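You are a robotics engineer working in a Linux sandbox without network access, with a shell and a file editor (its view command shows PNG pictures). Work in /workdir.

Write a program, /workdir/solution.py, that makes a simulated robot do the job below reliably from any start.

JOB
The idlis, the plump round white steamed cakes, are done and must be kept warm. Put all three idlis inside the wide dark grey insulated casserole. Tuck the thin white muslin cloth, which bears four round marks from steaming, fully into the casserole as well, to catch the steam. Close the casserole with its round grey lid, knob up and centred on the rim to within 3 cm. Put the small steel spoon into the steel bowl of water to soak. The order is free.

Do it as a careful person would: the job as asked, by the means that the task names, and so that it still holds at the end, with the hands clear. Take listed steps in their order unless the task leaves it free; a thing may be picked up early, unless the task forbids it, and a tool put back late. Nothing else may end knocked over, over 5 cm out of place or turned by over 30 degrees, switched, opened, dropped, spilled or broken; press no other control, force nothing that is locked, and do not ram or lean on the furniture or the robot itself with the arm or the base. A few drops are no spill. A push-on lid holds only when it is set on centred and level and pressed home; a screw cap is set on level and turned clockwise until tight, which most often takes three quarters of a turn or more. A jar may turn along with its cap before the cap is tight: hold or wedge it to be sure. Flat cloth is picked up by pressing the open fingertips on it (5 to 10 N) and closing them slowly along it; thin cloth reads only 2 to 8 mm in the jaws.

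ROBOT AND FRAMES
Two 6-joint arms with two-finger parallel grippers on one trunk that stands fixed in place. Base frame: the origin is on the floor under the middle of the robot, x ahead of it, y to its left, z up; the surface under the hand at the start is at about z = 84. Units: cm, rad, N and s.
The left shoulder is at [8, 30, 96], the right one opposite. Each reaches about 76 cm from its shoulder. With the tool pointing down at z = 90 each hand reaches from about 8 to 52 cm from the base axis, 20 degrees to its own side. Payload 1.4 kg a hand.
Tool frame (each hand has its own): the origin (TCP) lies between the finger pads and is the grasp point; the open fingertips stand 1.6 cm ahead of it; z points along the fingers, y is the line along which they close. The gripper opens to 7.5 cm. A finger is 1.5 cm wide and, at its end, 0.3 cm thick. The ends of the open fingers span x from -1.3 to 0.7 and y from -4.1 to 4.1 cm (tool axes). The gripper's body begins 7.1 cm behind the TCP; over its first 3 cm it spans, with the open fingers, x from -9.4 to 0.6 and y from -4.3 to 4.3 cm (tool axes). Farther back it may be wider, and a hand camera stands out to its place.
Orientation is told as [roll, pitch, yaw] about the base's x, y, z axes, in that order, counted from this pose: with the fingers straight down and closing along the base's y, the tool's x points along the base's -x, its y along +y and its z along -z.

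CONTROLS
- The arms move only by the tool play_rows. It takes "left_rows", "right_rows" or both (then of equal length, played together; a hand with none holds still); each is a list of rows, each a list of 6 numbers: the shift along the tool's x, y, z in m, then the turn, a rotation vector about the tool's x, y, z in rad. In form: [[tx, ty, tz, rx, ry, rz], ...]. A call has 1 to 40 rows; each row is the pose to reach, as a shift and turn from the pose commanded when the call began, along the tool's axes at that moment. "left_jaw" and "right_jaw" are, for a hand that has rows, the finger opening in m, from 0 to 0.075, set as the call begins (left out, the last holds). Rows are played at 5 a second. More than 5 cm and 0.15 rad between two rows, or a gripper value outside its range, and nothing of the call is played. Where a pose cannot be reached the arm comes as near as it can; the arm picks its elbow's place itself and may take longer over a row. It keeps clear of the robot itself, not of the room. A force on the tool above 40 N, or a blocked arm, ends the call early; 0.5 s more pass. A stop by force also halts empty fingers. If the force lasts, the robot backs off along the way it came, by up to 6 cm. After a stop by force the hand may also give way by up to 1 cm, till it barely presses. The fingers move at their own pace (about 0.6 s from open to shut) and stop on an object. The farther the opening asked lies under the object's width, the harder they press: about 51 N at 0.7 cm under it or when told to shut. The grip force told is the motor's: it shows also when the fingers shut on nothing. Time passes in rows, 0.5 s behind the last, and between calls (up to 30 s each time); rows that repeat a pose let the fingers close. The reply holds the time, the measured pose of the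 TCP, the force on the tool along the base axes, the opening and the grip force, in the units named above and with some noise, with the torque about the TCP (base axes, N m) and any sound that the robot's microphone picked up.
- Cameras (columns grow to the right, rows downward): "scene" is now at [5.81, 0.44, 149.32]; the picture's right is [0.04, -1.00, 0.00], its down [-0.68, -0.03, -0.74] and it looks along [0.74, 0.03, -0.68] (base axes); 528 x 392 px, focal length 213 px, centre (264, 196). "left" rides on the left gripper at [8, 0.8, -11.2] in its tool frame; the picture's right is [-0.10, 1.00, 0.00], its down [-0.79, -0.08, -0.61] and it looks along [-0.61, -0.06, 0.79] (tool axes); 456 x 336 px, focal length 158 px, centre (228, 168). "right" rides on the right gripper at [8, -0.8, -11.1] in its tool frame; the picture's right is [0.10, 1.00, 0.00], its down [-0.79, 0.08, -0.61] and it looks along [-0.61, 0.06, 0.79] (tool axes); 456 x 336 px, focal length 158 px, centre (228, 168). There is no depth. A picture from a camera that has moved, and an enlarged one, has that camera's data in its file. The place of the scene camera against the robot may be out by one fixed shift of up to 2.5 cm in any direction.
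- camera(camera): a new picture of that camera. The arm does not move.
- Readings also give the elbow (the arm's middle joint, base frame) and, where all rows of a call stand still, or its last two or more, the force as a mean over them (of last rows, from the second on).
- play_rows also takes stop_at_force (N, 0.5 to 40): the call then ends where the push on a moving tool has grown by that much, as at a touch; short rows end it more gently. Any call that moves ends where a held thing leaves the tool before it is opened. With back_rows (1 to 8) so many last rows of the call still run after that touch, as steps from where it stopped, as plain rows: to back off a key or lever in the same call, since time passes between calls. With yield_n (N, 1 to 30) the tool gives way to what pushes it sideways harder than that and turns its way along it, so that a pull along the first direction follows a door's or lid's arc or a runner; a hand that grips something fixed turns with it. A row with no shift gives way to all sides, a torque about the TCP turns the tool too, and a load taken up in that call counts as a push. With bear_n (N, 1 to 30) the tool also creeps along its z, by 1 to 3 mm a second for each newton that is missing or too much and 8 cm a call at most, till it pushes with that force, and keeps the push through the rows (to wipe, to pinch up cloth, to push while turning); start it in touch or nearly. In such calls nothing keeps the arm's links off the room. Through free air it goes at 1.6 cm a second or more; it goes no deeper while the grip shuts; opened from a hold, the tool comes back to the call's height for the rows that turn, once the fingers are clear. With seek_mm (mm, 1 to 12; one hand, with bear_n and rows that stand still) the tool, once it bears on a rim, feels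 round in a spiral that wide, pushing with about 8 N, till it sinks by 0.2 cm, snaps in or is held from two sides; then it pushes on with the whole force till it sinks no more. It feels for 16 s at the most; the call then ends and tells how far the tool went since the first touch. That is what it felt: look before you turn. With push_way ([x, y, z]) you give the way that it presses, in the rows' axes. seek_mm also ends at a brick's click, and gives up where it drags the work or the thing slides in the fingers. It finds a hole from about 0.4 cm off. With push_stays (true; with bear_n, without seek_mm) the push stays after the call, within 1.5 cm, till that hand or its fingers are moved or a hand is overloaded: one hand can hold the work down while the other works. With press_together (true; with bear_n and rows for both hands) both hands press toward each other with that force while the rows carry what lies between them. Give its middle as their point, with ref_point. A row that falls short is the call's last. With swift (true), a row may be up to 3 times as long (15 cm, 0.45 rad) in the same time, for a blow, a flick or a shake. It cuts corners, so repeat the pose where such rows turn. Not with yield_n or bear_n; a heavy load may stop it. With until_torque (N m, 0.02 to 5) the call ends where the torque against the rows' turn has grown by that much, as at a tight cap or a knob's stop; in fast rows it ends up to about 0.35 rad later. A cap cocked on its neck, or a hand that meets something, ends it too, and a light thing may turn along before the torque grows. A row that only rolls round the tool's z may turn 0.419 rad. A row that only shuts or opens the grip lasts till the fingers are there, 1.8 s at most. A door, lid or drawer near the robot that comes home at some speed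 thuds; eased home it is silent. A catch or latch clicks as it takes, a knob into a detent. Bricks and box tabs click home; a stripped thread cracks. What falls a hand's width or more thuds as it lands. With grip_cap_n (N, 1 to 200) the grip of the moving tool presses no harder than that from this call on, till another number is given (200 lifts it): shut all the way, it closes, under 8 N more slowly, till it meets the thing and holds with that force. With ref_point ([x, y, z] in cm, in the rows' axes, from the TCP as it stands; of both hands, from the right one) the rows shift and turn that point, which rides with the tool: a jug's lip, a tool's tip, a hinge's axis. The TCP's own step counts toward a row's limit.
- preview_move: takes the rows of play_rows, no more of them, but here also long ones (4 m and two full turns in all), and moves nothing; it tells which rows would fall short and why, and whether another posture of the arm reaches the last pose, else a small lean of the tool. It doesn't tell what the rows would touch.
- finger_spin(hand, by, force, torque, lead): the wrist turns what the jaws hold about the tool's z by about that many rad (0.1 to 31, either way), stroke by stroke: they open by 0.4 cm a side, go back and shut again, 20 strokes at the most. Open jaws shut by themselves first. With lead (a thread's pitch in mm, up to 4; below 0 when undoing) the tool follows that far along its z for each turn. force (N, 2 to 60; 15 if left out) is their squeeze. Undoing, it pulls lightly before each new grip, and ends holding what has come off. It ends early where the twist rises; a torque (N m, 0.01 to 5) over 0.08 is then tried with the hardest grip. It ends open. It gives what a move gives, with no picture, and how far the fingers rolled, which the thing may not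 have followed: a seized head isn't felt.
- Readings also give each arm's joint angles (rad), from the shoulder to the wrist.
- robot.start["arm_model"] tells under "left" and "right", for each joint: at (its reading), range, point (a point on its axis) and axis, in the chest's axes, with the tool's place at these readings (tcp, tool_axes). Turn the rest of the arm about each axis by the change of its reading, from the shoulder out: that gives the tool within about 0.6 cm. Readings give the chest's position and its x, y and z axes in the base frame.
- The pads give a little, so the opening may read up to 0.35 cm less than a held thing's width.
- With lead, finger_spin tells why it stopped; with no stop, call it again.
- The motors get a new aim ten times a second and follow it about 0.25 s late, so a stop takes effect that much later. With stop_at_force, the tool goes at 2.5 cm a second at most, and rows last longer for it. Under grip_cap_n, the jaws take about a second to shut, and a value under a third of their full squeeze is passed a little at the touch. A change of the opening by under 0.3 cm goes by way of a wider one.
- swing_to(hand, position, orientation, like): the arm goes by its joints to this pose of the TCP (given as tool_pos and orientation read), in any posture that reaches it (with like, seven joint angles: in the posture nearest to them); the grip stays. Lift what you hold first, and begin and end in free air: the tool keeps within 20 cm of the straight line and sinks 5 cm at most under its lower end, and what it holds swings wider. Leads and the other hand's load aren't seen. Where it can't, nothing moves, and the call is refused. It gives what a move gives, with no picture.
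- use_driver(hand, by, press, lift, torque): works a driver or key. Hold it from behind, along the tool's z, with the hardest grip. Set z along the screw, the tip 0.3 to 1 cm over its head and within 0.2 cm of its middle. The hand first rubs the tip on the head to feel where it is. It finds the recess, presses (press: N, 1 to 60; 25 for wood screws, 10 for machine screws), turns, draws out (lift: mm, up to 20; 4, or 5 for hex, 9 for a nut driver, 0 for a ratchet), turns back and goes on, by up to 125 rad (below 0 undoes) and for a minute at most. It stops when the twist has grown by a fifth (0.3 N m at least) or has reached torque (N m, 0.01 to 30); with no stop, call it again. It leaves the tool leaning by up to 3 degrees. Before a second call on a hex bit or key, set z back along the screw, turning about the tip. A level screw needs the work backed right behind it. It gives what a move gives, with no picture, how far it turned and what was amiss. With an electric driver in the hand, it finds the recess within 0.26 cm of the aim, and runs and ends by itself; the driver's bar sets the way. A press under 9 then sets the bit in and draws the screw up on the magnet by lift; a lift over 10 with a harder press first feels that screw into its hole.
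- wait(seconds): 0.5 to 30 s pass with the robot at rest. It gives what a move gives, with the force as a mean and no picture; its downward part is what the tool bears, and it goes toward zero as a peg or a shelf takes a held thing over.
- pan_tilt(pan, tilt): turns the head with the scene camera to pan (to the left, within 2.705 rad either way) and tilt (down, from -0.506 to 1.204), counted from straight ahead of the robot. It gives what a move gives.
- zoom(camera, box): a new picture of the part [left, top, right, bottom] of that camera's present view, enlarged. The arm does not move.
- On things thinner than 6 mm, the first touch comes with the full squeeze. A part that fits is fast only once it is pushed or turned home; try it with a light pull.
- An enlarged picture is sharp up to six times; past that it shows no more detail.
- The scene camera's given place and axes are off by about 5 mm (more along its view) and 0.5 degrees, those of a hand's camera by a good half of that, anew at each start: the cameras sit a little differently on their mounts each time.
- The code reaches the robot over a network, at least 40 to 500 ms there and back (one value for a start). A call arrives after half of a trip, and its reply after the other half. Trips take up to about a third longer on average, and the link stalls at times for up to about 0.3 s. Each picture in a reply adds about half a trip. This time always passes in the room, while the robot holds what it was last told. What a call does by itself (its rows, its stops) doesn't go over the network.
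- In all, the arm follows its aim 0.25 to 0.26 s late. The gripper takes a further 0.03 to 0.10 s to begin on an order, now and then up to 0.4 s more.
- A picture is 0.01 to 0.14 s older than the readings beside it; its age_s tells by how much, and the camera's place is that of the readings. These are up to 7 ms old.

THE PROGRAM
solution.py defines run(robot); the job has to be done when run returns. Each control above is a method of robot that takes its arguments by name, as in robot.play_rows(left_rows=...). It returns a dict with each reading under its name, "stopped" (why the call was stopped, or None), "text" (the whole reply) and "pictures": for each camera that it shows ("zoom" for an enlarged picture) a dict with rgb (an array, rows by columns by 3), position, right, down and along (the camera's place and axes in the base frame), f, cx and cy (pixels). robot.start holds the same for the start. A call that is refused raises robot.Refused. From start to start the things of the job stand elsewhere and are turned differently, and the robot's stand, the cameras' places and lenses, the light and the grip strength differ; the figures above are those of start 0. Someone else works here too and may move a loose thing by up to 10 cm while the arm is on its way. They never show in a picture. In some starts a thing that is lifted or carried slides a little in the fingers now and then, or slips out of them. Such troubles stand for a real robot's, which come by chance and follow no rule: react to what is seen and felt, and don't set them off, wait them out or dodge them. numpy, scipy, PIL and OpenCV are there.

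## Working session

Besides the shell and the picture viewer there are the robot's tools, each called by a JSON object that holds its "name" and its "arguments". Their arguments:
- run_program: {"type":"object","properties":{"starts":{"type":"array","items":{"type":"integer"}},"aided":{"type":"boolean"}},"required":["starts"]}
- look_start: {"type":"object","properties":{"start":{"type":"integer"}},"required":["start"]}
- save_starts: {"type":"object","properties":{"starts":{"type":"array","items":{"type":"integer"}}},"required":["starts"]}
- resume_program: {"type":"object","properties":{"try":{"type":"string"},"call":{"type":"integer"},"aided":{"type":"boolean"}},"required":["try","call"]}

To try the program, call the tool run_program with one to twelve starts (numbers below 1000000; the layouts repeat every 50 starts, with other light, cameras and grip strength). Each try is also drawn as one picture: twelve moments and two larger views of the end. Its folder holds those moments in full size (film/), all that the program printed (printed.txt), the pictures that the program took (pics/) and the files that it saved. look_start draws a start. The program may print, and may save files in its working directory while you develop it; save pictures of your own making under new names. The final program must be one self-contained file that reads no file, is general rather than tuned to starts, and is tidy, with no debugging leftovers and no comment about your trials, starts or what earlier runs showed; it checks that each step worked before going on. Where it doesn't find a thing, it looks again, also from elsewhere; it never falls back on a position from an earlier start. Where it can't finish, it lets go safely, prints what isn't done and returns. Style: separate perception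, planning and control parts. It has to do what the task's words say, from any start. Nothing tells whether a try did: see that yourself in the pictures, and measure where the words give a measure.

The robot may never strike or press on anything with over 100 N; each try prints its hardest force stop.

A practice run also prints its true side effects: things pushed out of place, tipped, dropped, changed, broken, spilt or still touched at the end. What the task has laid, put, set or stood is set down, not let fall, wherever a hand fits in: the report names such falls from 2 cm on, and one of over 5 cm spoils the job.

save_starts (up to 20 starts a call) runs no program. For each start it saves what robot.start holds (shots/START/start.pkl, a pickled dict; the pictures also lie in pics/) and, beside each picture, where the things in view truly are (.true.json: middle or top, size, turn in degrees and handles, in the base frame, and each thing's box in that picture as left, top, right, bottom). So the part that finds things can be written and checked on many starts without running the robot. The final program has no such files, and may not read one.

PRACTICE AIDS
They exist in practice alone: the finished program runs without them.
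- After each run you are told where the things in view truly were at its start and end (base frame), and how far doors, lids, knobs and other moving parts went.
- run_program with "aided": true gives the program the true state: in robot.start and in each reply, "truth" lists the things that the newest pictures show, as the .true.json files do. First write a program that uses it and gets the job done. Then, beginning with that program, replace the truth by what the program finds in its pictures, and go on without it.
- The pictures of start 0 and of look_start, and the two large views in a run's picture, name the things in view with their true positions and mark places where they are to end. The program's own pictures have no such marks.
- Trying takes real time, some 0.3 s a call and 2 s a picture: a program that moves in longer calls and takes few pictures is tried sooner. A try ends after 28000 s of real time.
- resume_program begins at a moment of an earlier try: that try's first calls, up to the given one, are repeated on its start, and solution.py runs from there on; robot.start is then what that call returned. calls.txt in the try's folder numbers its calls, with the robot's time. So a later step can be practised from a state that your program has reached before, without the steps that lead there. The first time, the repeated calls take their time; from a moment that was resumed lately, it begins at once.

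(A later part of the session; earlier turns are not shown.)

```bash
cd /workdir/dev; ls; wc -l p*.py; cat build.sh final.sh; cat p1_common.py p2_perception.py
```

```text
a1.py
a2.py
a3.py
a4.py
a5.py
a6.py
a7.py
a8.py
build.sh
ctl0.py
dbg.py
e1.py
e2.py
e3.py
final.sh
kin.py
lidlog.sh
m_drop.py
m_hook.py
m_lid.py
m_rim.py
m_survey.py
main_x.py
mont.py
old_p5.py
p1_common.py
p2_perception.py
p3_planning.py
p4_control.py
p5_task.py
p6_main.py
reg0.py
replay.py
show.sh
sumr.sh
t1.py
t10.py
t11.py
t12.py
t13.py
t14.py
t15.py
t16.py
t17.py
t18.py
t19.py
t2.py
t20.py
t3.py
t4.py
t5.py
t6.py
t7.py
t8.py
t9.py
view0.py
ws.py
x_cloth.py
x_idli.py
    76 p1_common.py
   751 p2_perception.py
   514 p3_planning.py
   173 p4_control.py
   472 p5_task.py
     4 p6_main.py
  1990 total
#!/bin/bash
cd /workdir/dev; cat p1_common.py p2_perception.py p3_planning.py p4_control.py p5_task.py ${1:-p6_main.py} dbg.py > ../solution.py; python3 -m py_compile ../solution.py
#!/bin/bash
# builds the clean solution
cd /workdir/dev; cat p1_common.py p2_perception.py p3_planning.py p4_control.py p5_task.py p6_main.py | grep -v 'DEBUG\|# DEV' > ../solution.py; python3 -m py_compile ../solution.py
"""Keep the idlis warm: idlis and muslin into the casserole, lid on, spoon into the water.

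The head camera maps the mottled counter top. Matching each hand picture against that map
gives the true pose of the hand, which the motor readings only roughly tell. Lengths are in
cm, angles in rad, forces in N, all in the base frame unless said otherwise.
"""
import copy
from dataclasses import dataclass

import cv2
import numpy as np
from scipy import ndimage
from scipy.optimize import least_squares
from scipy.signal import fftconvolve
from scipy.spatial import ConvexHull
from scipy.spatial.transform import Rotation

COUNTER_Z = 84.0

CASSEROLE_RADIUS, CASSEROLE_INNER, CASSEROLE_LIP = 14.35, 12.2, 13.93
CASSEROLE_FLOOR_Z, CASSEROLE_SEAT_Z, CASSEROLE_TOP_Z = 85.2, 94.3, 95.0
LID_RADIUS, LID_EDGE_HEIGHT, LID_HEIGHT, KNOB_RADIUS = 13.55, 1.05, 5.9, 2.42
BOWL_RADIUS, BOWL_FLOOR_RADIUS, BOWL_FLOOR_Z, BOWL_TOP_Z = 8.1, 5.6, 84.4, 90.5
IDLI_RADIUS, IDLI_HALF_HEIGHT = 3.7, 1.3
SPOON_LENGTH, SPOON_HEIGHT = 18.9, 1.0

IDLI_COUNT = 3

JAW_OPEN = 7.5
SECTORS, SIGHT_SPAN = ((60.0, 30.0), (58.0, 0.0), (53.0, -30.0), (55.0, -70.0)), 30.0
TOOL_DOWN = np.diag([-1.0, 1.0, -1.0])
UP = np.array([0.0, 0.0, 1.0])


class Trouble(Exception):
    """A step did not work out; the message says how."""


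class Unseen(Trouble):
    """A thing is not in the pictures."""


class Unreachable(Trouble):
    """No pose of the arm does what is asked."""


def rotation(vector):
    return Rotation.from_rotvec(vector).as_matrix()


def rotvec(matrix):
    return Rotation.from_matrix(matrix).as_rotvec()


def turn_z(angle):
    return rotation(np.multiply.outer(angle, UP))


def unit(v):
    v = np.asarray(v, float)
    return v / (np.linalg.norm(v, axis=-1, keepdims=True) + 1e-12)


def direction(angle):
    return np.stack([np.cos(angle), np.sin(angle)], -1)


def at_height(xy, z):
    xy = np.asarray(xy, float)[..., :2]
    return np.concatenate([xy, np.broadcast_to(z, xy.shape[:-1])[..., None]], -1)


def apart(a, b):
    """Horizontal distance."""
    return np.linalg.norm(np.asarray(a)[..., :2] - np.asarray(b)[..., :2], axis=-1)


# --------------------------------------------------------------------------- perception

class View:
    """A picture with its pinhole camera."""

    def __init__(self, picture):
        self.rgb = np.ascontiguousarray(picture["rgb"], np.uint8)
        self.position = np.array(picture["position"], float)
        axes = np.array([picture["right"], picture["down"], picture["along"]], float).T
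        self.axes = Rotation.from_matrix(axes).as_matrix()
        self.f = float(picture["f"])
        self.centre = np.array([picture["cx"], picture["cy"]], float) - 0.5
        self.clear = np.ones(self.rgb.shape[:2], np.uint8)

    def placed(self, position, axes):
        other = copy.copy(self)
        other.position, other.axes = position, axes
        return other

    def nudged(self, change):
        return self.placed(self.position + change[:3], rotation(change[3:]) @ self.axes)

    def depth(self, points):
        return (np.asarray(points, float) - self.position) @ self.axes[:, 2]

    def project(self, points):
        local = (np.asarray(points, float) - self.position) @ self.axes
        return self.f * local[..., :2] / np.maximum(local[..., 2:], 0.05) + self.centre

    def rays(self, pixels):
        flat = (np.asarray(pixels, float) - self.centre) / self.f
        return np.concatenate([flat, np.ones_like(flat[..., :1])], -1) @ self.axes.T

    def on_plane(self, pixels, z):
        rays = self.rays(pixels)
        return self.position + rays * ((z - self.position[2]) / np.minimum(rays[..., 2:], -1e-3))

    def seen_on(self, points, z):
        """Where the lines of sight through these points meet the plane at height z."""
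        rays = np.asarray(points, float) - self.position
        return self.position + rays * ((z - self.position[2]) / np.minimum(rays[..., 2:], -1e-3))

    def sample(self, points):
        """Colours at a two-dimensional array of points, and which of them are in clear view."""
        uv = self.project(points).astype(np.float32)
        colours = cv2.remap(self.rgb, uv[..., 0], uv[..., 1], cv2.INTER_LINEAR, borderMode=cv2.BORDER_REPLICATE)
        seen = cv2.remap(self.clear, uv[..., 0], uv[..., 1], cv2.INTER_NEAREST) > 0
        return colours.astype(np.float32), seen & (self.depth(points) > 1.0)

    def hide(self, points):
        """Marks the outline of these points as blocked."""
        hull = cv2.convexHull(np.clip(self.project(points), -3000, 3000).astype(np.int32))
        cv2.fillConvexPoly(self.clear, hull, 0)

    def without(self, things):
        """A copy in which the things, given as point sets, are blocked."""
        other = copy.copy(self)
        other.clear = self.clear.copy()
        for points in things:
            if (self.depth(points) > 1.0).sum() > 2:
                other.hide(points[self.depth(points) > 1.0])
        return other


class Overhead:
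    """A view resampled onto a horizontal plane; rows run along x and columns along y."""

    def __init__(self, view, low, high, z, cell, coarsest=0.6):
        self.origin, self.z, self.cell = np.array(low[:2], float), z, cell
        self.shape = tuple(np.round((np.array(high[:2]) - self.origin) / cell).astype(int))
        self.points = at_height(self.xy(np.stack(np.indices(self.shape), -1)), z)
        self.rgb, self.seen = view.sample(self.points)
        depth = np.maximum(view.depth(self.points), 0.1)
        self.grain = np.sqrt(depth ** 3 / max(view.position[2] - z, 0.1)) / view.f
        self.seen &= self.grain < coarsest
        self.light = np.log(self.rgb.mean(-1) + 8.0)

    @classmethod
    def around(cls, view, centre, half, z, cell):
        return cls(view, np.array(centre[:2]) - half, np.array(centre[:2]) + half, z, cell)

    def xy(self, index):
        return self.origin + self.cell * np.asarray(index)

    def smooth(self, image, sigma, mask=None):
        weight = (self.seen if mask is None else mask).astype(np.float32)
        sigma = sigma / self.cell
        total = cv2.GaussianBlur(weight, (0, 0), sigma)
        return cv2.GaussianBlur(image.astype(np.float32) * weight, (0, 0), sigma) / (total + 1e-5)

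    def green(self, sigma=0.3):
        log = np.log(self.rgb + 6.0)
        return self.smooth(log @ np.float32([-0.6, 1.0, -0.4]), sigma)

    def mottle(self, mask):
        """The fine pattern of the surface with light and contrast evened out."""
        detail = self.smooth(self.light, 0.2, mask) - self.smooth(self.light, 0.9, mask)
        return (mask * detail / np.sqrt(self.smooth(detail ** 2, 1.2, mask) + 1e-4)).astype(np.float32)

    def edges(self):
        """Edge field: the phase is twice the gradient's angle and the size saturates at 1."""
        field = 0
        for channel in (self.smooth(self.light, 0.15), 4.0 * self.green()):
            gx, gy = np.gradient(channel, self.cell)
            field = field + (gx + 1j * gy) ** 2
        field = self.smooth(field.real, 0.15) + 1j * self.smooth(field.imag, 0.15)
        return field / (np.abs(field) + 0.08) * ndimage.binary_erosion(self.seen, iterations=2)

    def stencil(self, offsets, weights):
        """A kernel holding the weights at the given offsets from its middle."""
        half = int(np.abs(offsets).max() / self.cell) + 2
        kernel = np.zeros((2 * half + 1,) * 2, np.result_type(weights, float))
        index = np.round(offsets / self.cell).astype(int) + half
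        np.add.at(kernel, (index[:, 0], index[:, 1]), weights)
        return kernel

    def correlate(self, image, offsets, weights):
        return fftconvolve(image, self.stencil(offsets, weights)[::-1, ::-1], mode="same").real

    def ring_match(self, radius):
        """For each cell, how well a circle about it follows edges."""
        angles = np.linspace(0, 2 * np.pi, 720, endpoint=False)
        offsets = radius * direction(angles)
        share = self.correlate(self.seen.astype(float), offsets, np.full(720, 1 / 720))
        return self.correlate(self.edges(), offsets, np.exp(-2j * angles) / 720) / np.maximum(share, 0.6)

    def peaks(self, score, spacing, count):
        best = (score == ndimage.maximum_filter(score, int(2 * spacing / self.cell) + 1)) & (score > 0)
        index = np.argwhere(best)
        return [(self.xy(i), score[tuple(i)]) for i in index[np.argsort(-score[best])[:count]]]


class CounterMap:
    """The counter's mottled pattern seen from above, against which cameras are located."""

    LOW, HIGH, CELL = np.array([26.0, -118.0]), np.array([104.0, 70.0]), 0.2
    PATCH, FRONT_ROWS = 13, 90

    def __init__(self):
        self.forget()

    def forget(self):
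        shape = tuple(np.round((self.HIGH - self.LOW) / self.CELL).astype(int))
        self.pattern = np.zeros(shape, np.float32)
        self.grain = np.full(shape, np.inf)
        self.front = 0

    def add(self, view, things=None):
        """Takes in a head picture. Things are point sets that hide the counter; without them colour decides."""
        top = Overhead(view, self.LOW, self.HIGH, COUNTER_Z, self.CELL)
        green = top.green(0.5)
        typical = np.median(green[top.seen])
        covered = (green < typical - (0.035 if things is None else 0.13)).astype(np.uint8)
        for points in things or []:
            index = (view.seen_on(points, COUNTER_Z)[:, 1::-1] - self.LOW[::-1]) / self.CELL
            cv2.fillConvexPoly(covered, cv2.convexHull(index.astype(np.int32)), 1)
        bare = top.seen & ~ndimage.binary_dilation(covered, iterations=3)
        in_front = (top.seen & (green > typical - 0.035)).sum(1) < 0.3 * top.seen.sum(1)
        self.front = max(self.front, np.flatnonzero(np.r_[True, in_front[:self.FRONT_ROWS]])[-1] + 13)
        bare[:self.front] = False
        better = bare & (top.grain < self.grain)
        self.pattern[better], self.grain[better] = top.mottle(bare)[better], top.grain[better]

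    def matches(self, view, search):
        """Pixels of the view and the counter points that they show."""
        top = Overhead(view, self.LOW, self.HIGH, COUNTER_Z, self.CELL, coarsest=0.45)
        h, s = self.PATCH, int(search / self.CELL)
        glaring = top.smooth(top.light, 0.3) > np.log(215.0)
        pattern = top.mottle(top.seen & ~glaring)
        usable = ndimage.uniform_filter(np.float32(top.seen & ~glaring), 2 * h + 1) > 0.8
        usable &= ndimage.uniform_filter(np.float32(np.isfinite(self.grain)), 2 * h + 1) > 0.7
        spots = np.argwhere(usable[::7, ::7]) * 7
        spots = spots[np.argsort(top.grain[tuple(spots.T)] * np.random.default_rng(0).uniform(0.4, 1, len(spots)))]
        known = np.pad(self.pattern, h + s)
        pattern = np.pad(pattern, h)
        seen, true = [], []
        for i, j in spots[:260]:
            fit = cv2.matchTemplate(known[i:i + 2 * (h + s) + 1, j:j + 2 * (h + s) + 1],
                                    pattern[i:i + 2 * h + 1, j:j + 2 * h + 1], cv2.TM_CCOEFF_NORMED)
            a, b = np.unravel_index(fit.argmax(), fit.shape)
            if fit[a, b] > 0.45 and 0 < a < 2 * s and 0 < b < 2 * s and pointed(fit[a - 1:a + 2, b - 1:b + 2]):
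                seen.append(top.xy([i, j]))
                true.append(top.xy([i + a - s + vertex(fit[a - 1:a + 2, b]), j + b - s + vertex(fit[a, b - 1:b + 2])]))
        seen, true = np.reshape(seen, (-1, 2)), np.reshape(true, (-1, 2))
        return view.project(at_height(seen, COUNTER_Z)), true

    def locate(self, view, shift=1.5, turn=0.06):
        """The view with its camera where the pattern says it is, or None. Shift and turn are the expected errors."""
        spread = np.repeat([shift, turn], 3)
        change = np.zeros(6)
        for search in (5.0, 1.6, 0.8):
            pixels, true = self.matches(view.nudged(change), search)
            if len(true) < 12:
                return None

            def miss(c):
                return view.nudged(c).on_plane(pixels, COUNTER_Z)[:, :2] - true

            if search > 2:
                change = consensus(miss, spread)
            for scale in (3.0, 1.0):
                change = least_squares(lambda c: np.r_[miss(c).ravel() / 0.1, 2 * c / spread], change,
                                       loss="cauchy", f_scale=scale, x_scale=spread, max_nfev=12).x
        agreed = np.linalg.norm(miss(change), axis=1) < 0.2
        self.debug = (agreed.sum(), len(agreed))  # DEV
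        credible = 3.5 if agreed.sum() * agreed.mean() >= 35 else 0.6
        if agreed.sum() < 20 or agreed.mean() < 0.4 or np.abs(change / spread).max() > credible:
            return None
        return view.nudged(change)


def pointed(nine):
    """Whether the middle of three by three samples is a peak rather than a ridge."""
    twist = (nine[0, 0] + nine[2, 2] - nine[0, 2] - nine[2, 0]) / 4
    least, most = np.linalg.eigvalsh([[nine[1, 1] * 2 - nine[0, 1] - nine[2, 1], -twist],
                                      [-twist, nine[1, 1] * 2 - nine[1, 0] - nine[1, 2]]])
    return least > 0.12 * most


def vertex(three):
    """Offset of the top of the parabola through three samples."""
    return 0.5 * (three[0] - three[2]) / min(three[0] - 2 * three[1] + three[2], -1e-6)


def consensus(miss, spread, trials=600):
    """The small camera change on which most matches agree, from random triples of them."""
    base = miss(np.zeros(6))
    slope = np.stack([(miss(step) - base) / 0.05 for step in np.diag(0.05 * spread)], -1)
    picks = np.random.default_rng(0).integers(len(base), size=(trials, 3))
    rows, right = slope[picks].reshape(trials, 6, 6), -base[picks].reshape(trials, 6, 1)
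    transposed = rows.transpose(0, 2, 1)
    guesses = np.linalg.solve(transposed @ rows + 0.03 * np.eye(6), transposed @ right)[..., 0]
    left = np.linalg.norm(base + np.einsum("nik,tk->tni", slope, guesses), axis=-1)
    return guesses[np.exp(-(left / 0.4) ** 2).sum(1).argmax()] * spread


def radial_profiles(view, centre, z, radii, count=120):
< truncated lines 387-624 >
....clip(np.average(errors, weights=[ring[2] for ring in rings]), -3.0, 3.0))


def cylinder(centre, radius, low, high):
    """Points on the two rims of an upright cylinder."""
    ring = np.asarray(centre)[:2] + radius * direction(np.linspace(0, 2 * np.pi, 24, endpoint=False))
    return np.r_[at_height(ring, low), at_height(ring, high)]


def depth_within(patch, points):
    """How far inside the outline of a patch of points each of the given points lies."""
    faces = ConvexHull(patch).equations
    return -(np.asarray(points)[..., :2] @ faces[:, :2].T + faces[:, 2]).max(-1)


def pale_patches(view, near, span, least=0.65, lid=None):
    """The large pale patches on the counter, each as the points covering it and how much it looks like muslin.

    With a lid given, they are sought on that lid and beside it.
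    """
    height, contrast, area = (0.3, 0.8, 70.0) if lid is None else (2.3, 0.65, 40.0)
    top = Overhead.around(view, near, span + 14, COUNTER_Z + height, 0.25)
    if top.seen.sum() < 500:
        return []
    light = top.smooth(top.light, 0.2)
    log = np.log(top.rgb + 6.0)
    blue = top.smooth(log[..., 2] - log[..., 0], 0.4)
    dark = top.seen & (light < np.percentile(light[top.seen], 25))
    change = np.linalg.norm(np.gradient(light, top.cell) + np.gradient(4.0 * top.green(), top.cell), axis=0)
    even = ndimage.binary_opening(top.seen & (change < 0.33), iterations=2)
    on_lid = top.seen & (lid is not None and apart(top.points, lid) < LID_RADIUS + 0.5)
    bare = ndimage.binary_propagation(even & dark, mask=even & ~on_lid)  # glare has no outline
    if on_lid.any():
        bare |= on_lid & (light < np.percentile(light[on_lid], 15) + 0.6)
    pale = top.seen & ~bare & (light > np.median(light[dark]) + contrast) & (blue > np.median(blue[dark]) - 0.15)
    labels, count = ndimage.label(ndimage.binary_opening(ndimage.binary_fill_holes(pale), iterations=2))
    patches = []
    for label in range(1, count + 1):
        patch = labels == label
        points = top.points[patch][:, :2]
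        if len(points) * top.cell ** 2 < area or apart(points.mean(0), near) > span:
            continue
        border = ndimage.binary_dilation(patch, iterations=5) & ~ndimage.binary_dilation(patch, iterations=2)
        outlined = np.mean((top.seen & (light < top.smooth(light, 1.0, patch) - 0.3))[border])
        rough = np.mean(np.abs(light - top.smooth(light, 0.8, patch))[patch])
        DEBUG.append(('pale', points.mean(0).round(1), len(points) * top.cell ** 2, round(outlined, 2), 'rough %.3f' % rough, (np.percentile(blue[patch], [25, 75]) - np.median(blue[dark])).round(2)))
        if outlined > least:
            patches.append((points, np.percentile(blue[patch], 75) - 2 * rough + min(len(points) * top.cell ** 2, 200) / 1000))
    return patches


class Mouth:
    """What a view shows in the plane of a vessel's rim, kept to tell later what has come into it or onto it."""

    def __init__(self, view, centre, inner, outer, z):
        top = Overhead.around(view, centre, round(outer) + 1.0, z, 0.2)
        self.view, self.centre, self.z = view, centre, z
        self.offsets = top.points[..., :2] - centre
        self.inside = top.seen & (np.linalg.norm(self.offsets, axis=-1) < inner - 0.3)
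        self.colour = np.stack([top.smooth(np.log(top.rgb[..., c] + 20.0), 0.15) for c in range(3)], -1)
        self.angles, colours, self.rim_seen = radial_profiles(view, centre, z, np.linspace(inner + 0.1, outer, 24), 72)
        self.rim = np.log(colours.mean(-1) + 20.0).mean(1)
        self.light = np.log(view.rgb.mean(-1) + 20.0).mean()

    def arrival(self, before, z):
        """The offset from the vessel's middle of what has come to lie in it at height z, or None."""
        drift = 1.2 * (self.light - before.light)
        change = np.maximum(self.colour - ndimage.maximum_filter(before.colour, (5, 5, 1)) - max(drift, 0),
                            ndimage.minimum_filter(before.colour, (5, 5, 1)) + min(drift, 0) - self.colour).max(-1)
        cells = self.offsets[ndimage.binary_opening(change > 0.07) & self.inside & before.inside]
        DEBUG.append(('arrival', round(len(cells) * 0.04, 1), 'drift', drift))
        if len(cells) < 40:
            return None
        return self.view.seen_on(at_height(self.centre + np.median(cells, axis=0), self.z), z)[:2] - self.centre

    def draped(self, before):
        """The bearing at which something pale has come to lie on the rim, or None."""
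        gain = self.rim - before.rim
        gain = ndimage.uniform_filter1d((gain - np.median(gain)) * (self.rim_seen & before.rim_seen), 3, mode="wrap")
        DEBUG.append(('draped', float(gain.max())))
        if gain.max() < 0.33:
            return None
        return self.angles[ndimage.uniform_filter1d(gain, 5, mode="wrap").argmax()]


def foot_unchanged(view, earlier, centre):
    """Whether the casserole's steel foot, which shows even when the rim is covered, is where it was earlier."""
    toward = earlier.position[:2] - centre
    rays = direction(np.arctan2(toward[1], toward[0]) + np.linspace(-1.0, 1.0, 60))
    points = at_height(centre + rays[:, None] * np.arange(12.0, 15.0, 0.06)[None, :, None], COUNTER_Z + 1.0)
    details, seen = [], True
    for colours, in_view in (view.sample(points), earlier.sample(points)):
        light = np.log(colours.mean(-1) + 20.0)
        details.append(ndimage.gaussian_filter1d(light, 2.5, axis=1, order=1, mode="nearest"))
        seen = seen & ndimage.binary_erosion(in_view, np.ones((1, 9)), border_value=1)
    a, b = (detail[seen] for detail in details)
    likeness = a @ b / (np.linalg.norm(a) * np.linalg.norm(b) + 1e-9)
    DEBUG.append(('foot', float(likeness)))
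    return likeness > 0.55


def hand_outline(opening):
    """Point sets in tool axes whose outlines cover the hand in its own camera's picture."""
    half = opening / 2
    finger = np.array([[0.8, -0.1, 1.8], [0.8, 0.5, 1.8], [-1.2, -0.1, 1.8], [0.8, -0.1, -7.0], [0.8, 2.7, -4.0],
                       [0.8, 2.7, -7.0], [-9.8, -0.1, -3.9], [-9.8, 2.7, -3.9]]) + [0, half, 0]
    body = np.array([[x, y, z] for x in (-9.8, 0.9) for y in (-6.4, 6.4) for z in (-4.6, -16.0)])
    return finger, finger * [1, -1, 1], body


def place_of(thing):
    return np.atleast_2d(getattr(thing, "centre", thing)).mean(0)


def first(*options):
    return next((option for option in options if option is not None), None)


def facing(sights, place):
    """Of a list of (view, middle of its area), the view that shows a place best."""
    return min(sights, key=lambda sight: apart(sight[1], place))[0]


def search(finder, sights):
    """The first find in a list of (view, middle of its area), measured again in the view that faces it best."""
    for view, middle in sights:
        found = finder(view, middle, SIGHT_SPAN)
        if found is not None:
            best = facing(sights, place_of(found))
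            better = None if best is view else finder(best, place_of(found), 3.0)
            return found if better is None else better
    return None


class Scene:
    """Where the things of the job were last seen."""

    def __init__(self):
        self.casserole = self.casserole_view = self.bowl = self.lid = self.spoon = self.cloth = None
        self.lid_foot, self.lid_seen, self.cloth_on_lid = COUNTER_Z, False, False
        self.idlis, self.stowed, self.clutter, self.sights = [], [], None, []

    def solids(self):
        """Point sets around the casserole, the lid and the bowl."""
        shapes = [(self.casserole, CASSEROLE_RADIUS + 0.3, COUNTER_Z, CASSEROLE_TOP_Z),
                  (self.bowl, BOWL_RADIUS + 0.3, COUNTER_Z, BOWL_TOP_Z),
                  (self.lid, LID_RADIUS + 0.2, self.lid_foot, self.lid_foot + 1.4),
                  (self.lid, KNOB_RADIUS + 0.5, self.lid_foot, self.lid_foot + LID_HEIGHT)]
        return [cylinder(*shape) for shape in shapes if shape[0] is not None]

    def things(self):
        """Point sets around everything that is known to cover the counter."""
        things = self.solids() + [cylinder(idli.centre, IDLI_RADIUS + 0.6, COUNTER_Z, COUNTER_Z + 2) for idli in self.idlis]
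        return things + [at_height(patch, COUNTER_Z + 0.3) for patch in [self.cloth] + self.clutter if patch is not None]

    def update(self, sights):
        """Finds things anew in sights that run from the left of the counter to its right."""
        self.sights = sights
        known, found = self.casserole, search(find_casserole, sights[::-1])
        self.casserole = first(found, known)
        self.find_lid(sights[::-1])
        if self.lid_foot == CASSEROLE_SEAT_Z and known is not None and self.casserole_stands(self.head_sight(known), known):
            self.casserole = known  # the lid's edge is easily taken for the rim
        elif found is not None:
            self.casserole_view = self.head_sight(found)
        self.bowl = first(search(find_bowl, sights), self.bowl)
        self.find_cloth(self.uncovered(self.solids()))
        self.idlis = []
        seen = [(apart(idli.centre, middle), idli) for view, middle in self.uncovered(self.things())
                for idli in find_idlis(view, middle, SIGHT_SPAN)]
        for _, idli in sorted(seen, key=lambda pair: pair[0]):
            if all(apart(idli.centre, other.centre) > 4 for other in self.idlis):
                self.idlis.append(idli)
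        DEBUG.append(('scene', 'cas', self.casserole, 'lid', self.lid, self.lid_foot, self.lid_seen, 'bowl', self.bowl, 'idli', np.round([i.centre for i in self.idlis], 1).tolist(), 'cloth', None if self.cloth is None else self.cloth.mean(0)))

    def head_sight(self, place):
        return facing(self.sights[:len(SECTORS)], place)

    def casserole_stands(self, view, place):
        return foot_unchanged(view, self.casserole_view, place)

    def uncovered(self, things):
        return [(view.without(things), middle) for view, middle in self.sights]

    def find_spoon(self):
        """Looks for the spoon on the left hand's side of the counter."""
        self.spoon = search(find_spoon, [sight for sight in self.uncovered(self.things()) if sight[1][1] > -15])

    def find_lid(self, sights):
        """Looks for the lid on the counter and then on the casserole. Unseen, it stays where it was."""
        vessel = [] if self.casserole is None else [cylinder(self.casserole, CASSEROLE_RADIUS, COUNTER_Z, CASSEROLE_TOP_Z)]
        lid, foot = search(find_knob, [(view.without(vessel), middle) for view, middle in sights]), COUNTER_Z
        if lid is None and vessel:
            foot = CASSEROLE_SEAT_Z
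            lid = find_knob(facing(sights, self.casserole), self.casserole, 10.0, foot, 1.6)
        self.lid_seen = lid is not None
        if self.lid_seen:
            self.lid, self.lid_foot = lid, foot

    def closed(self, tolerance):
        return self.lid_seen and self.lid_foot == CASSEROLE_SEAT_Z and apart(self.lid, self.casserole) < tolerance

    def casserole_mouth(self):
        return Mouth(self.head_sight(self.casserole), self.casserole, CASSEROLE_INNER, CASSEROLE_RADIUS, CASSEROLE_TOP_Z)

    def bowl_mouth(self):
        return Mouth(self.head_sight(self.bowl), self.bowl, BOWL_RADIUS - 0.6, BOWL_RADIUS, BOWL_TOP_Z)

    def find_cloth(self, sights):
        """The cloth is the likeliest pale patch; the others at the first look are the kitchen's steelware."""
        patches = [patch for view, middle in sights for patch in pale_patches(view, middle, SIGHT_SPAN)]
        patches = [patch for patch in patches if all(apart(place_of(patch[0]), place_of(c)) > 8 for c in self.clutter or [])]
        self.cloth, self.cloth_on_lid = None, False
        if patches:
            likeliest = place_of(max(patches, key=lambda patch: patch[1])[0])
            self.cloth = max((points for points, _ in patches if apart(place_of(points), likeliest) < 10), key=len)
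        if self.clutter is None:
            self.clutter = [points for points, _ in patches if apart(place_of(points), likeliest) >= 10]

    def patches_on_lid(self, view):
        casserole = cylinder(self.casserole, CASSEROLE_RADIUS + 0.3, COUNTER_Z, CASSEROLE_TOP_Z)
        return pale_patches(view.without([casserole]), self.lid, LID_RADIUS + 7.0, 0.3, self.lid)

    def find_cloth_on_lid(self):
        """Looks for a cloth that has come to lie on the lid."""
        if self.lid is not None and self.lid_foot == COUNTER_Z:
            patches = [points for view, _ in self.sights for points, _ in self.patches_on_lid(view)]
            self.cloth, self.cloth_on_lid = max(patches, key=len, default=None), bool(patches)

    def spot_idli(self, view, idli):
        """The spot methods update a thing from a close picture and tell how far it has moved, or None if unseen."""
        others = [other for other in self.idlis if other is not idli]
        seen = [found for found in find_idlis(view.without(self.solids()), idli.centre, 13.0)
                if all(apart(found.centre, other.centre) > 3.5 for other in others)]
        if not seen:
            return None
        found = min(seen, key=lambda f: apart(f.centre, idli.centre))
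        moved = apart(found.centre, idli.centre)
        earlier = idli.outline + (found.centre - idli.centre) * (moved > 1.5)
        hidden = apart(earlier[:, None], found.outline).min(1) > 1.3
        idli.centre, idli.outline = found.centre, np.r_[found.outline, earlier[hidden]]
        return moved

    def spot_casserole(self, view):
        """This one takes a head picture."""
        if self.casserole_stands(view, self.casserole):
            return 0.0
        moved = self.spot("casserole", find_casserole(view, self.casserole, 13.0, 0.4))
        if moved is not None:
            self.casserole_view = view
        return moved

    def spot_cloth(self, view):
        """From close by only a part of the cloth shows, so it counts as moved only if that lies outside its outline."""
        if self.cloth_on_lid:
            patches = self.patches_on_lid(view)
        else:
            patches = pale_patches(view.without(self.solids()), place_of(self.cloth), 16.0, 0.2)
        if not patches:
            middle = view.sample(at_height(self.cloth[None, ::20], COUNTER_Z))
            return 0.0 if self.cloth_on_lid or middle[1].any() and np.median(middle[0][middle[1]]) > 110 else None
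        seen = max((points for points, _ in patches), key=len)
        stray = np.mean(depth_within(self.cloth, seen) < -1.5)
        DEBUG.append(('cloth stray', stray, len(seen) / len(self.cloth)))
        return self.spot("cloth", seen) if stray > 0.08 else 0.0

    def spot(self, name, found, noise=0.0):
        if found is None:
            DEBUG.append(('unseen', name))
            return None
        moved = apart(place_of(found), place_of(getattr(self, name)))
        DEBUG.append(('spot', name, place_of(found), 'moved', moved))
        if moved < noise:
            return 0.0
        setattr(self, name, found)
        return moved
```

```bash
cd /workdir/dev; sed -n 215,470p p2_perception.py
```

```text
    twist = (nine[0, 0] + nine[2, 2] - nine[0, 2] - nine[2, 0]) / 4
    least, most = np.linalg.eigvalsh([[nine[1, 1] * 2 - nine[0, 1] - nine[2, 1], -twist],
                                      [-twist, nine[1, 1] * 2 - nine[1, 0] - nine[1, 2]]])
    return least > 0.12 * most


def vertex(three):
    """Offset of the top of the parabola through three samples."""
    return 0.5 * (three[0] - three[2]) / min(three[0] - 2 * three[1] + three[2], -1e-6)


def consensus(miss, spread, trials=600):
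    """The small camera change on which most matches agree, from random triples of them."""
    base = miss(np.zeros(6))
    slope = np.stack([(miss(step) - base) / 0.05 for step in np.diag(0.05 * spread)], -1)
    picks = np.random.default_rng(0).integers(len(base), size=(trials, 3))
    rows, right = slope[picks].reshape(trials, 6, 6), -base[picks].reshape(trials, 6, 1)
    transposed = rows.transpose(0, 2, 1)
    guesses = np.linalg.solve(transposed @ rows + 0.03 * np.eye(6), transposed @ right)[..., 0]
    left = np.linalg.norm(base + np.einsum("nik,tk->tni", slope, guesses), axis=-1)
    return guesses[np.exp(-(left / 0.4) ** 2).sum(1).argmax()] * spread


def radial_profiles(view, centre, z, radii, count=120):
    """Log brightness along rays from a centre, one ray to a row, and which rays are in clear view."""
    angles = np.linspace(0, 2 * np.pi, count, endpoint=False)
    points = np.asarray(centre)[:2] + direction(angles)[:, None] * radii[None, :, None]
    colours, seen = view.sample(at_height(points, z))
    return angles, colours, seen.all(1)


def fit_circle(view, centre, z, radius, band, feature):
    """Centre, radius and support of the circle along which feature(colours, step) peaks."""
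    size = radius
    for width in (band, band / 2):
        radii = np.arange(size - width, size + width, 0.04)
        angles, colours, seen = radial_profiles(view, centre, z, radii)
        if seen.sum() < 30:
            return np.asarray(centre)[:2], radius, 0.0
        rim = (centre[:2] + direction(angles) * radii[feature(colours).argmax(1), None])[seen]
        pull = 0.3 if seen.mean() > 0.7 else 30.0
        fit = least_squares(lambda c: np.r_[apart(rim, c) - c[2], (c[2] - radius) * pull], np.r_[centre[:2], size],
                            loss="cauchy", f_scale=0.08).x
        centre, size = fit[:2], fit[2]
    return centre, size, np.mean(np.abs(apart(rim, centre) - size) < 0.15)


def darkening(colours):
    return -ndimage.gaussian_filter1d(colours.mean(-1), 2.0, axis=1, order=1, mode="nearest")


def greening(colours):
    green = np.log(colours + 6) @ np.float32([-0.6, 1.0, -0.4])
    change = ndimage.gaussian_filter1d(green, 3.0, axis=1, order=1, mode="nearest")
    step = ndimage.gaussian_filter1d(np.log(colours.mean(-1) + 8), 2.0, axis=1, order=1, mode="nearest")
    return 4 * change + np.abs(step)


def bright_line(colours):
    return -ndimage.gaussian_filter1d(np.log(colours.mean(-1) + 8), 3.0, axis=1, order=2, mode="nearest")


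def disc_level(view, centre, z, inner, outer):
    """Colours that are in view within a horizontal annulus."""
    angles = np.linspace(0, 2 * np.pi, 48, endpoint=False)
    points = np.asarray(centre)[:2] + direction(angles)[:, None] * np.linspace(inner, outer, 6)[None, :, None]
    colours, seen = view.sample(at_height(points, z))
    return colours[seen] if seen.mean() > 0.3 else np.full((1, 3), np.nan)


def ring_candidates(view, near, span, z, radius, count=4):
    top = Overhead.around(view, near, span + radius + 1, z, 0.2)
    score = top.ring_match(radius) * (apart(top.points, near) < span)
    return top.peaks(score, 2.0, count)


def fit_lip(view, centre):
    """The casserole's bright outer lip, told from the seat just inside it by its size."""
    radii = np.arange(11.5, 17.0, 0.04)
    angles, colours, seen = radial_profiles(view, centre, CASSEROLE_TOP_Z, radii)
    ridge = np.tanh(bright_line(colours) / 0.01) * seen[:, None]
    steps = np.arange(-1.6, 1.61, 0.08)
    sizes = CASSEROLE_LIP + (np.arange(-0.1, 0.51, 0.1) if seen.mean() > 0.7 else np.zeros(1))
    options = np.stack(np.meshgrid(steps, steps, sizes), -1).reshape(-1, 3)
    index = np.round((options[:, 2:] + options[:, :2] @ direction(angles).T - radii[0]) / 0.04).astype(int)
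    best = options[ridge[np.arange(len(angles)), np.clip(index, 0, len(radii) - 1)].sum(1).argmax()]
    return fit_circle(view, centre + best[:2], CASSEROLE_TOP_Z, best[2], 0.35, bright_line)


def find_casserole(view, near, span, least=0.6):
    for centre, score in ring_candidates(view, near, span, CASSEROLE_TOP_Z, CASSEROLE_LIP, 1):
        centre, radius, support = fit_lip(view, centre)
        DEBUG.append(('cas', np.round(centre, 1), round(score, 2), np.round(radius, 2), round(support, 2)))
        if score > least and support > 0.8 * least:
            return centre
    return None


def find_bowl(view, near, span):
    for centre, score in ring_candidates(view, near, span, BOWL_TOP_Z, BOWL_RADIUS, 3):
        centre, radius, support = fit_circle(view, centre, BOWL_TOP_Z, BOWL_RADIUS, 0.7, darkening)
        DEBUG.append(('bowl', round(score, 2), np.round(radius, 2), round(support, 2)))
        if score > 0.45 and support > 0.5:
            return centre
    return None


def find_knob(view, near, span, foot_z=COUNTER_Z, least=1.7):
    """The middle of a level lid whose edge rests at foot_z, from its pale knob and its outline."""
    z = foot_z + LID_HEIGHT
    outline = Overhead.around(view, near, span + LID_RADIUS + 1, foot_z + LID_EDGE_HEIGHT, 0.2)
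    rim = ndimage.maximum_filter(outline.ring_match(LID_RADIUS), 7)
    found = []
    for centre, score in ring_candidates(view, near, span, z, KNOB_RADIUS, 12):
        index = np.round((centre - outline.origin) / outline.cell).astype(int)
        found.append((score + rim[tuple(index)], score, centre))
    for total, score, centre in sorted(found, key=lambda f: -f[0])[:2]:
        centre, radius, support = fit_circle(view, centre, z, KNOB_RADIUS, 0.6, darkening)
        DEBUG.append(('knob', round(score, 2), round(total - score, 2), np.round(radius, 2), round(support, 2)))
        if total + support > least and total - score > 0.15 and abs(radius - KNOB_RADIUS) < 0.45:
            return centre
    return None


@dataclass
class Idli:
    centre: np.ndarray
    outline: np.ndarray


def trace_idli(view, centre, z):
    """The outline of a white round thing on the dark counter, or None."""
    radii = np.arange(1.6, 6.0, 0.04)
    for _ in range(2):
        angles, colours, _ = radial_profiles(view, centre, z, radii, 72)
        points = at_height(centre + direction(angles)[:, None] * radii[None, :, None], z)
        seen = view.sample(points)[1]
        drop = darkening(colours) * ndimage.binary_erosion(seen, np.ones((1, 7)), border_value=1)
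        reach = ndimage.median_filter(radii[drop.argmax(1)], 5, mode="wrap")
        index = (drop * (np.abs(radii - reach[:, None]) < 0.3)).argmax(1)
        rays = np.arange(72)
        inside = colours[rays, np.maximum(index - 14, 0)].mean(-1)
        outside = colours[rays, np.minimum(index + 14, len(radii) - 1)].mean(-1)
        good = (outside < 0.85 * inside) & seen[rays, np.minimum(index + 5, len(radii) - 1)]
        if good.mean() < max(0.7 * seen[:, radii.searchsorted(IDLI_RADIUS + 0.8)].mean(), 0.5):
            return None
        outline = points[rays, index, :2][good]
        centre = least_squares(lambda c: apart(outline, c) - c[2], np.r_[centre, IDLI_RADIUS]).x[:2]
    sizes = apart(outline, centre)
    body = disc_level(view, centre, z, 0.0, 2.4).mean(-1)
    ground = np.median(disc_level(view, centre, z, 4.9, 5.6).mean(-1)) / np.median(body)
    if 3.0 < sizes.mean() < 4.5 and np.percentile(body, 5) > 0.7 * np.median(body) and ground < min(0.78, 1.03 - sizes.std()):
        return Idli(centre, outline)
    return None


def find_idlis(view, near, span, rest_z=COUNTER_Z):
    z = rest_z + IDLI_HALF_HEIGHT
    top = Overhead.around(view, near, span + 7, z, 0.25)
    blob = (top.smooth(top.light, 1.6) - top.smooth(top.light, 4.0)) * top.seen * (apart(top.points, near) < span)
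    idlis = []
    for centre, score in top.peaks(blob, 2.5, 14):
        idli = trace_idli(view, centre, z) if score > 0.08 else None
        if idli is not None and all(apart(idli.centre, other.centre) > 4 for other in idlis):
            idlis.append(idli)
    return idlis


@dataclass
class Spoon:
    centre: np.ndarray
    heading: float


SPOON_STATIONS = np.array([-9.45, -9.0, -7.5, -4.0, 0.0, 2.8, 3.4, 4.2, 5.2, 6.2, 7.4, 8.6, 9.2, 9.45])
SPOON_HALF_WIDTHS = np.array([0.1, 0.55, 0.68, 0.55, 0.4, 0.35, 0.75, 1.5, 1.88, 1.95, 1.75, 1.2, 0.6, 0.1])
SPOON_HEIGHTS = np.array([0.35, 0.35, 0.35, 0.8, 1.45, 1.7, 1.55, 1.5, 1.42, 1.35, 1.25, 1.1, 1.05, 1.0])


def find_spoon(view, near, span):
    """The spoon's middle and the heading from its handle to its head."""
    along = np.linspace(-9.4, 9.4, 150)
    half = np.interp(along, SPOON_STATIONS, SPOON_HALF_WIDTHS)
    heights = np.tile(COUNTER_Z + np.interp(along, SPOON_STATIONS, SPOON_HEIGHTS), 6)
    side = along + 1j * half
    normal = 1j * np.gradient(side) / np.abs(np.gradient(side))
    border, normals = np.r_[side, side.conj()], np.r_[normal, normal.conj()]
    model = np.r_[border, along + 0.5j * half, along - 0.5j * half, border + 0.7 * normals]

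    def best(top, headings, centre, limit):
        edges, green = top.edges(), top.green(0.2)
        found = []
        for heading in headings:
            spin = np.exp(1j * heading)
            points = at_height(centre[:2] + np.c_[(model * spin).real, (model * spin).imag], heights)
            flat = view.seen_on(points, top.z)[:, :2] - centre[:2]
            shape = top.correlate(edges, flat[:300], (normals * spin).conj() ** 2 / 300)
            colour = top.correlate(green, flat[300:], np.repeat([-1, 1], 300) / 300)
            score = (shape + np.clip(6 * colour, -0.25, 0.25)) * (apart(top.points, centre) < limit)
            index = np.unravel_index(score.argmax(), top.shape)
            found.append((score[index], heading, top.xy(index)))
        return max(found, key=lambda f: f[0])

    z = COUNTER_Z + SPOON_HEIGHT
    _, heading, centre = best(Overhead.around(view, near, span + 10, z, 0.25), np.radians(np.arange(0, 360, 4)),
                              np.asarray(near), span)
    fine = Overhead.around(view, centre, 13, z, 0.1)
    score, heading, centre = best(fine, heading + np.radians(np.r_[-4:4.1, 177:183.1]), centre, 2.5)
    DEBUG.append(('spoon', round(score, 2), centre))
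    return Spoon(centre, heading) if score > 0.78 else None


FINGERTIPS = np.array([[0.55, -3.98, 1.6], [0.55, 3.98, 1.6]])


def fingertip_pixels(view, expected):
    """The pixels of the two dark fingertips, which point up in the picture, or None."""
    light = cv2.GaussianBlur(np.log(view.rgb.mean(-1) + 8), (0, 0), 1.0)
    size = view.f / 158.0
    tips = []
    for (u, v), outward in zip(expected, (-1, 1)):
        left, top = int(u - 16 * size), int(v - 14 * size)
        window = light[top:int(v + 30 * size), left:int(u + 16 * size)]
        seed = (int(26 * size + v - top), int(u - left + outward * 7 * size))
        dark, ground = window[seed], np.median(window[:int(10 * size)])
        labels, _ = ndimage.label(window < np.log((np.exp(dark) + np.exp(ground)) / 2))
        rows, columns = np.nonzero(labels == labels[seed])
        if ground < dark + 0.35 or rows.min() == 0:
            return None
        end = rows < rows.min() + 1.5 * size
        tips.append([left + columns[end].mean(), top + rows.min() - 0.5])
    return np.array(tips)


def mount_shift(view):
    """How far the hand camera sits from its told place; the view is in tool axes with the jaws open."""
    pixels = fingertip_pixels(view, view.project(FINGERTIPS))
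    if pixels is None:
        return None
    fit = least_squares(lambda d: (view.placed(view.position + d, view.axes).project(FINGERTIPS) - pixels).ravel(),
                        np.zeros(3))
    return fit.x if np.linalg.norm(fit.x) < 1.0 and np.abs(fit.fun).max() < view.f / 120 else None


def measure_casserole(view, centre):
    """The measure functions give a ring's view, height, true radius and measured radius."""
    return view, CASSEROLE_TOP_Z, CASSEROLE_LIP, fit_lip(view, centre)[1]


def measure_bowl(view, centre):
    return view, BOWL_TOP_Z, BOWL_RADIUS, fit_circle(view, centre, BOWL_TOP_Z, BOWL_RADIUS, 0.5, darkening)[1]


def measure_lid(view, centre):
    z = COUNTER_Z + LID_EDGE_HEIGHT
    return view, z, LID_RADIUS, fit_circle(view, centre, z, LID_RADIUS, 0.8, greening)[1]
```

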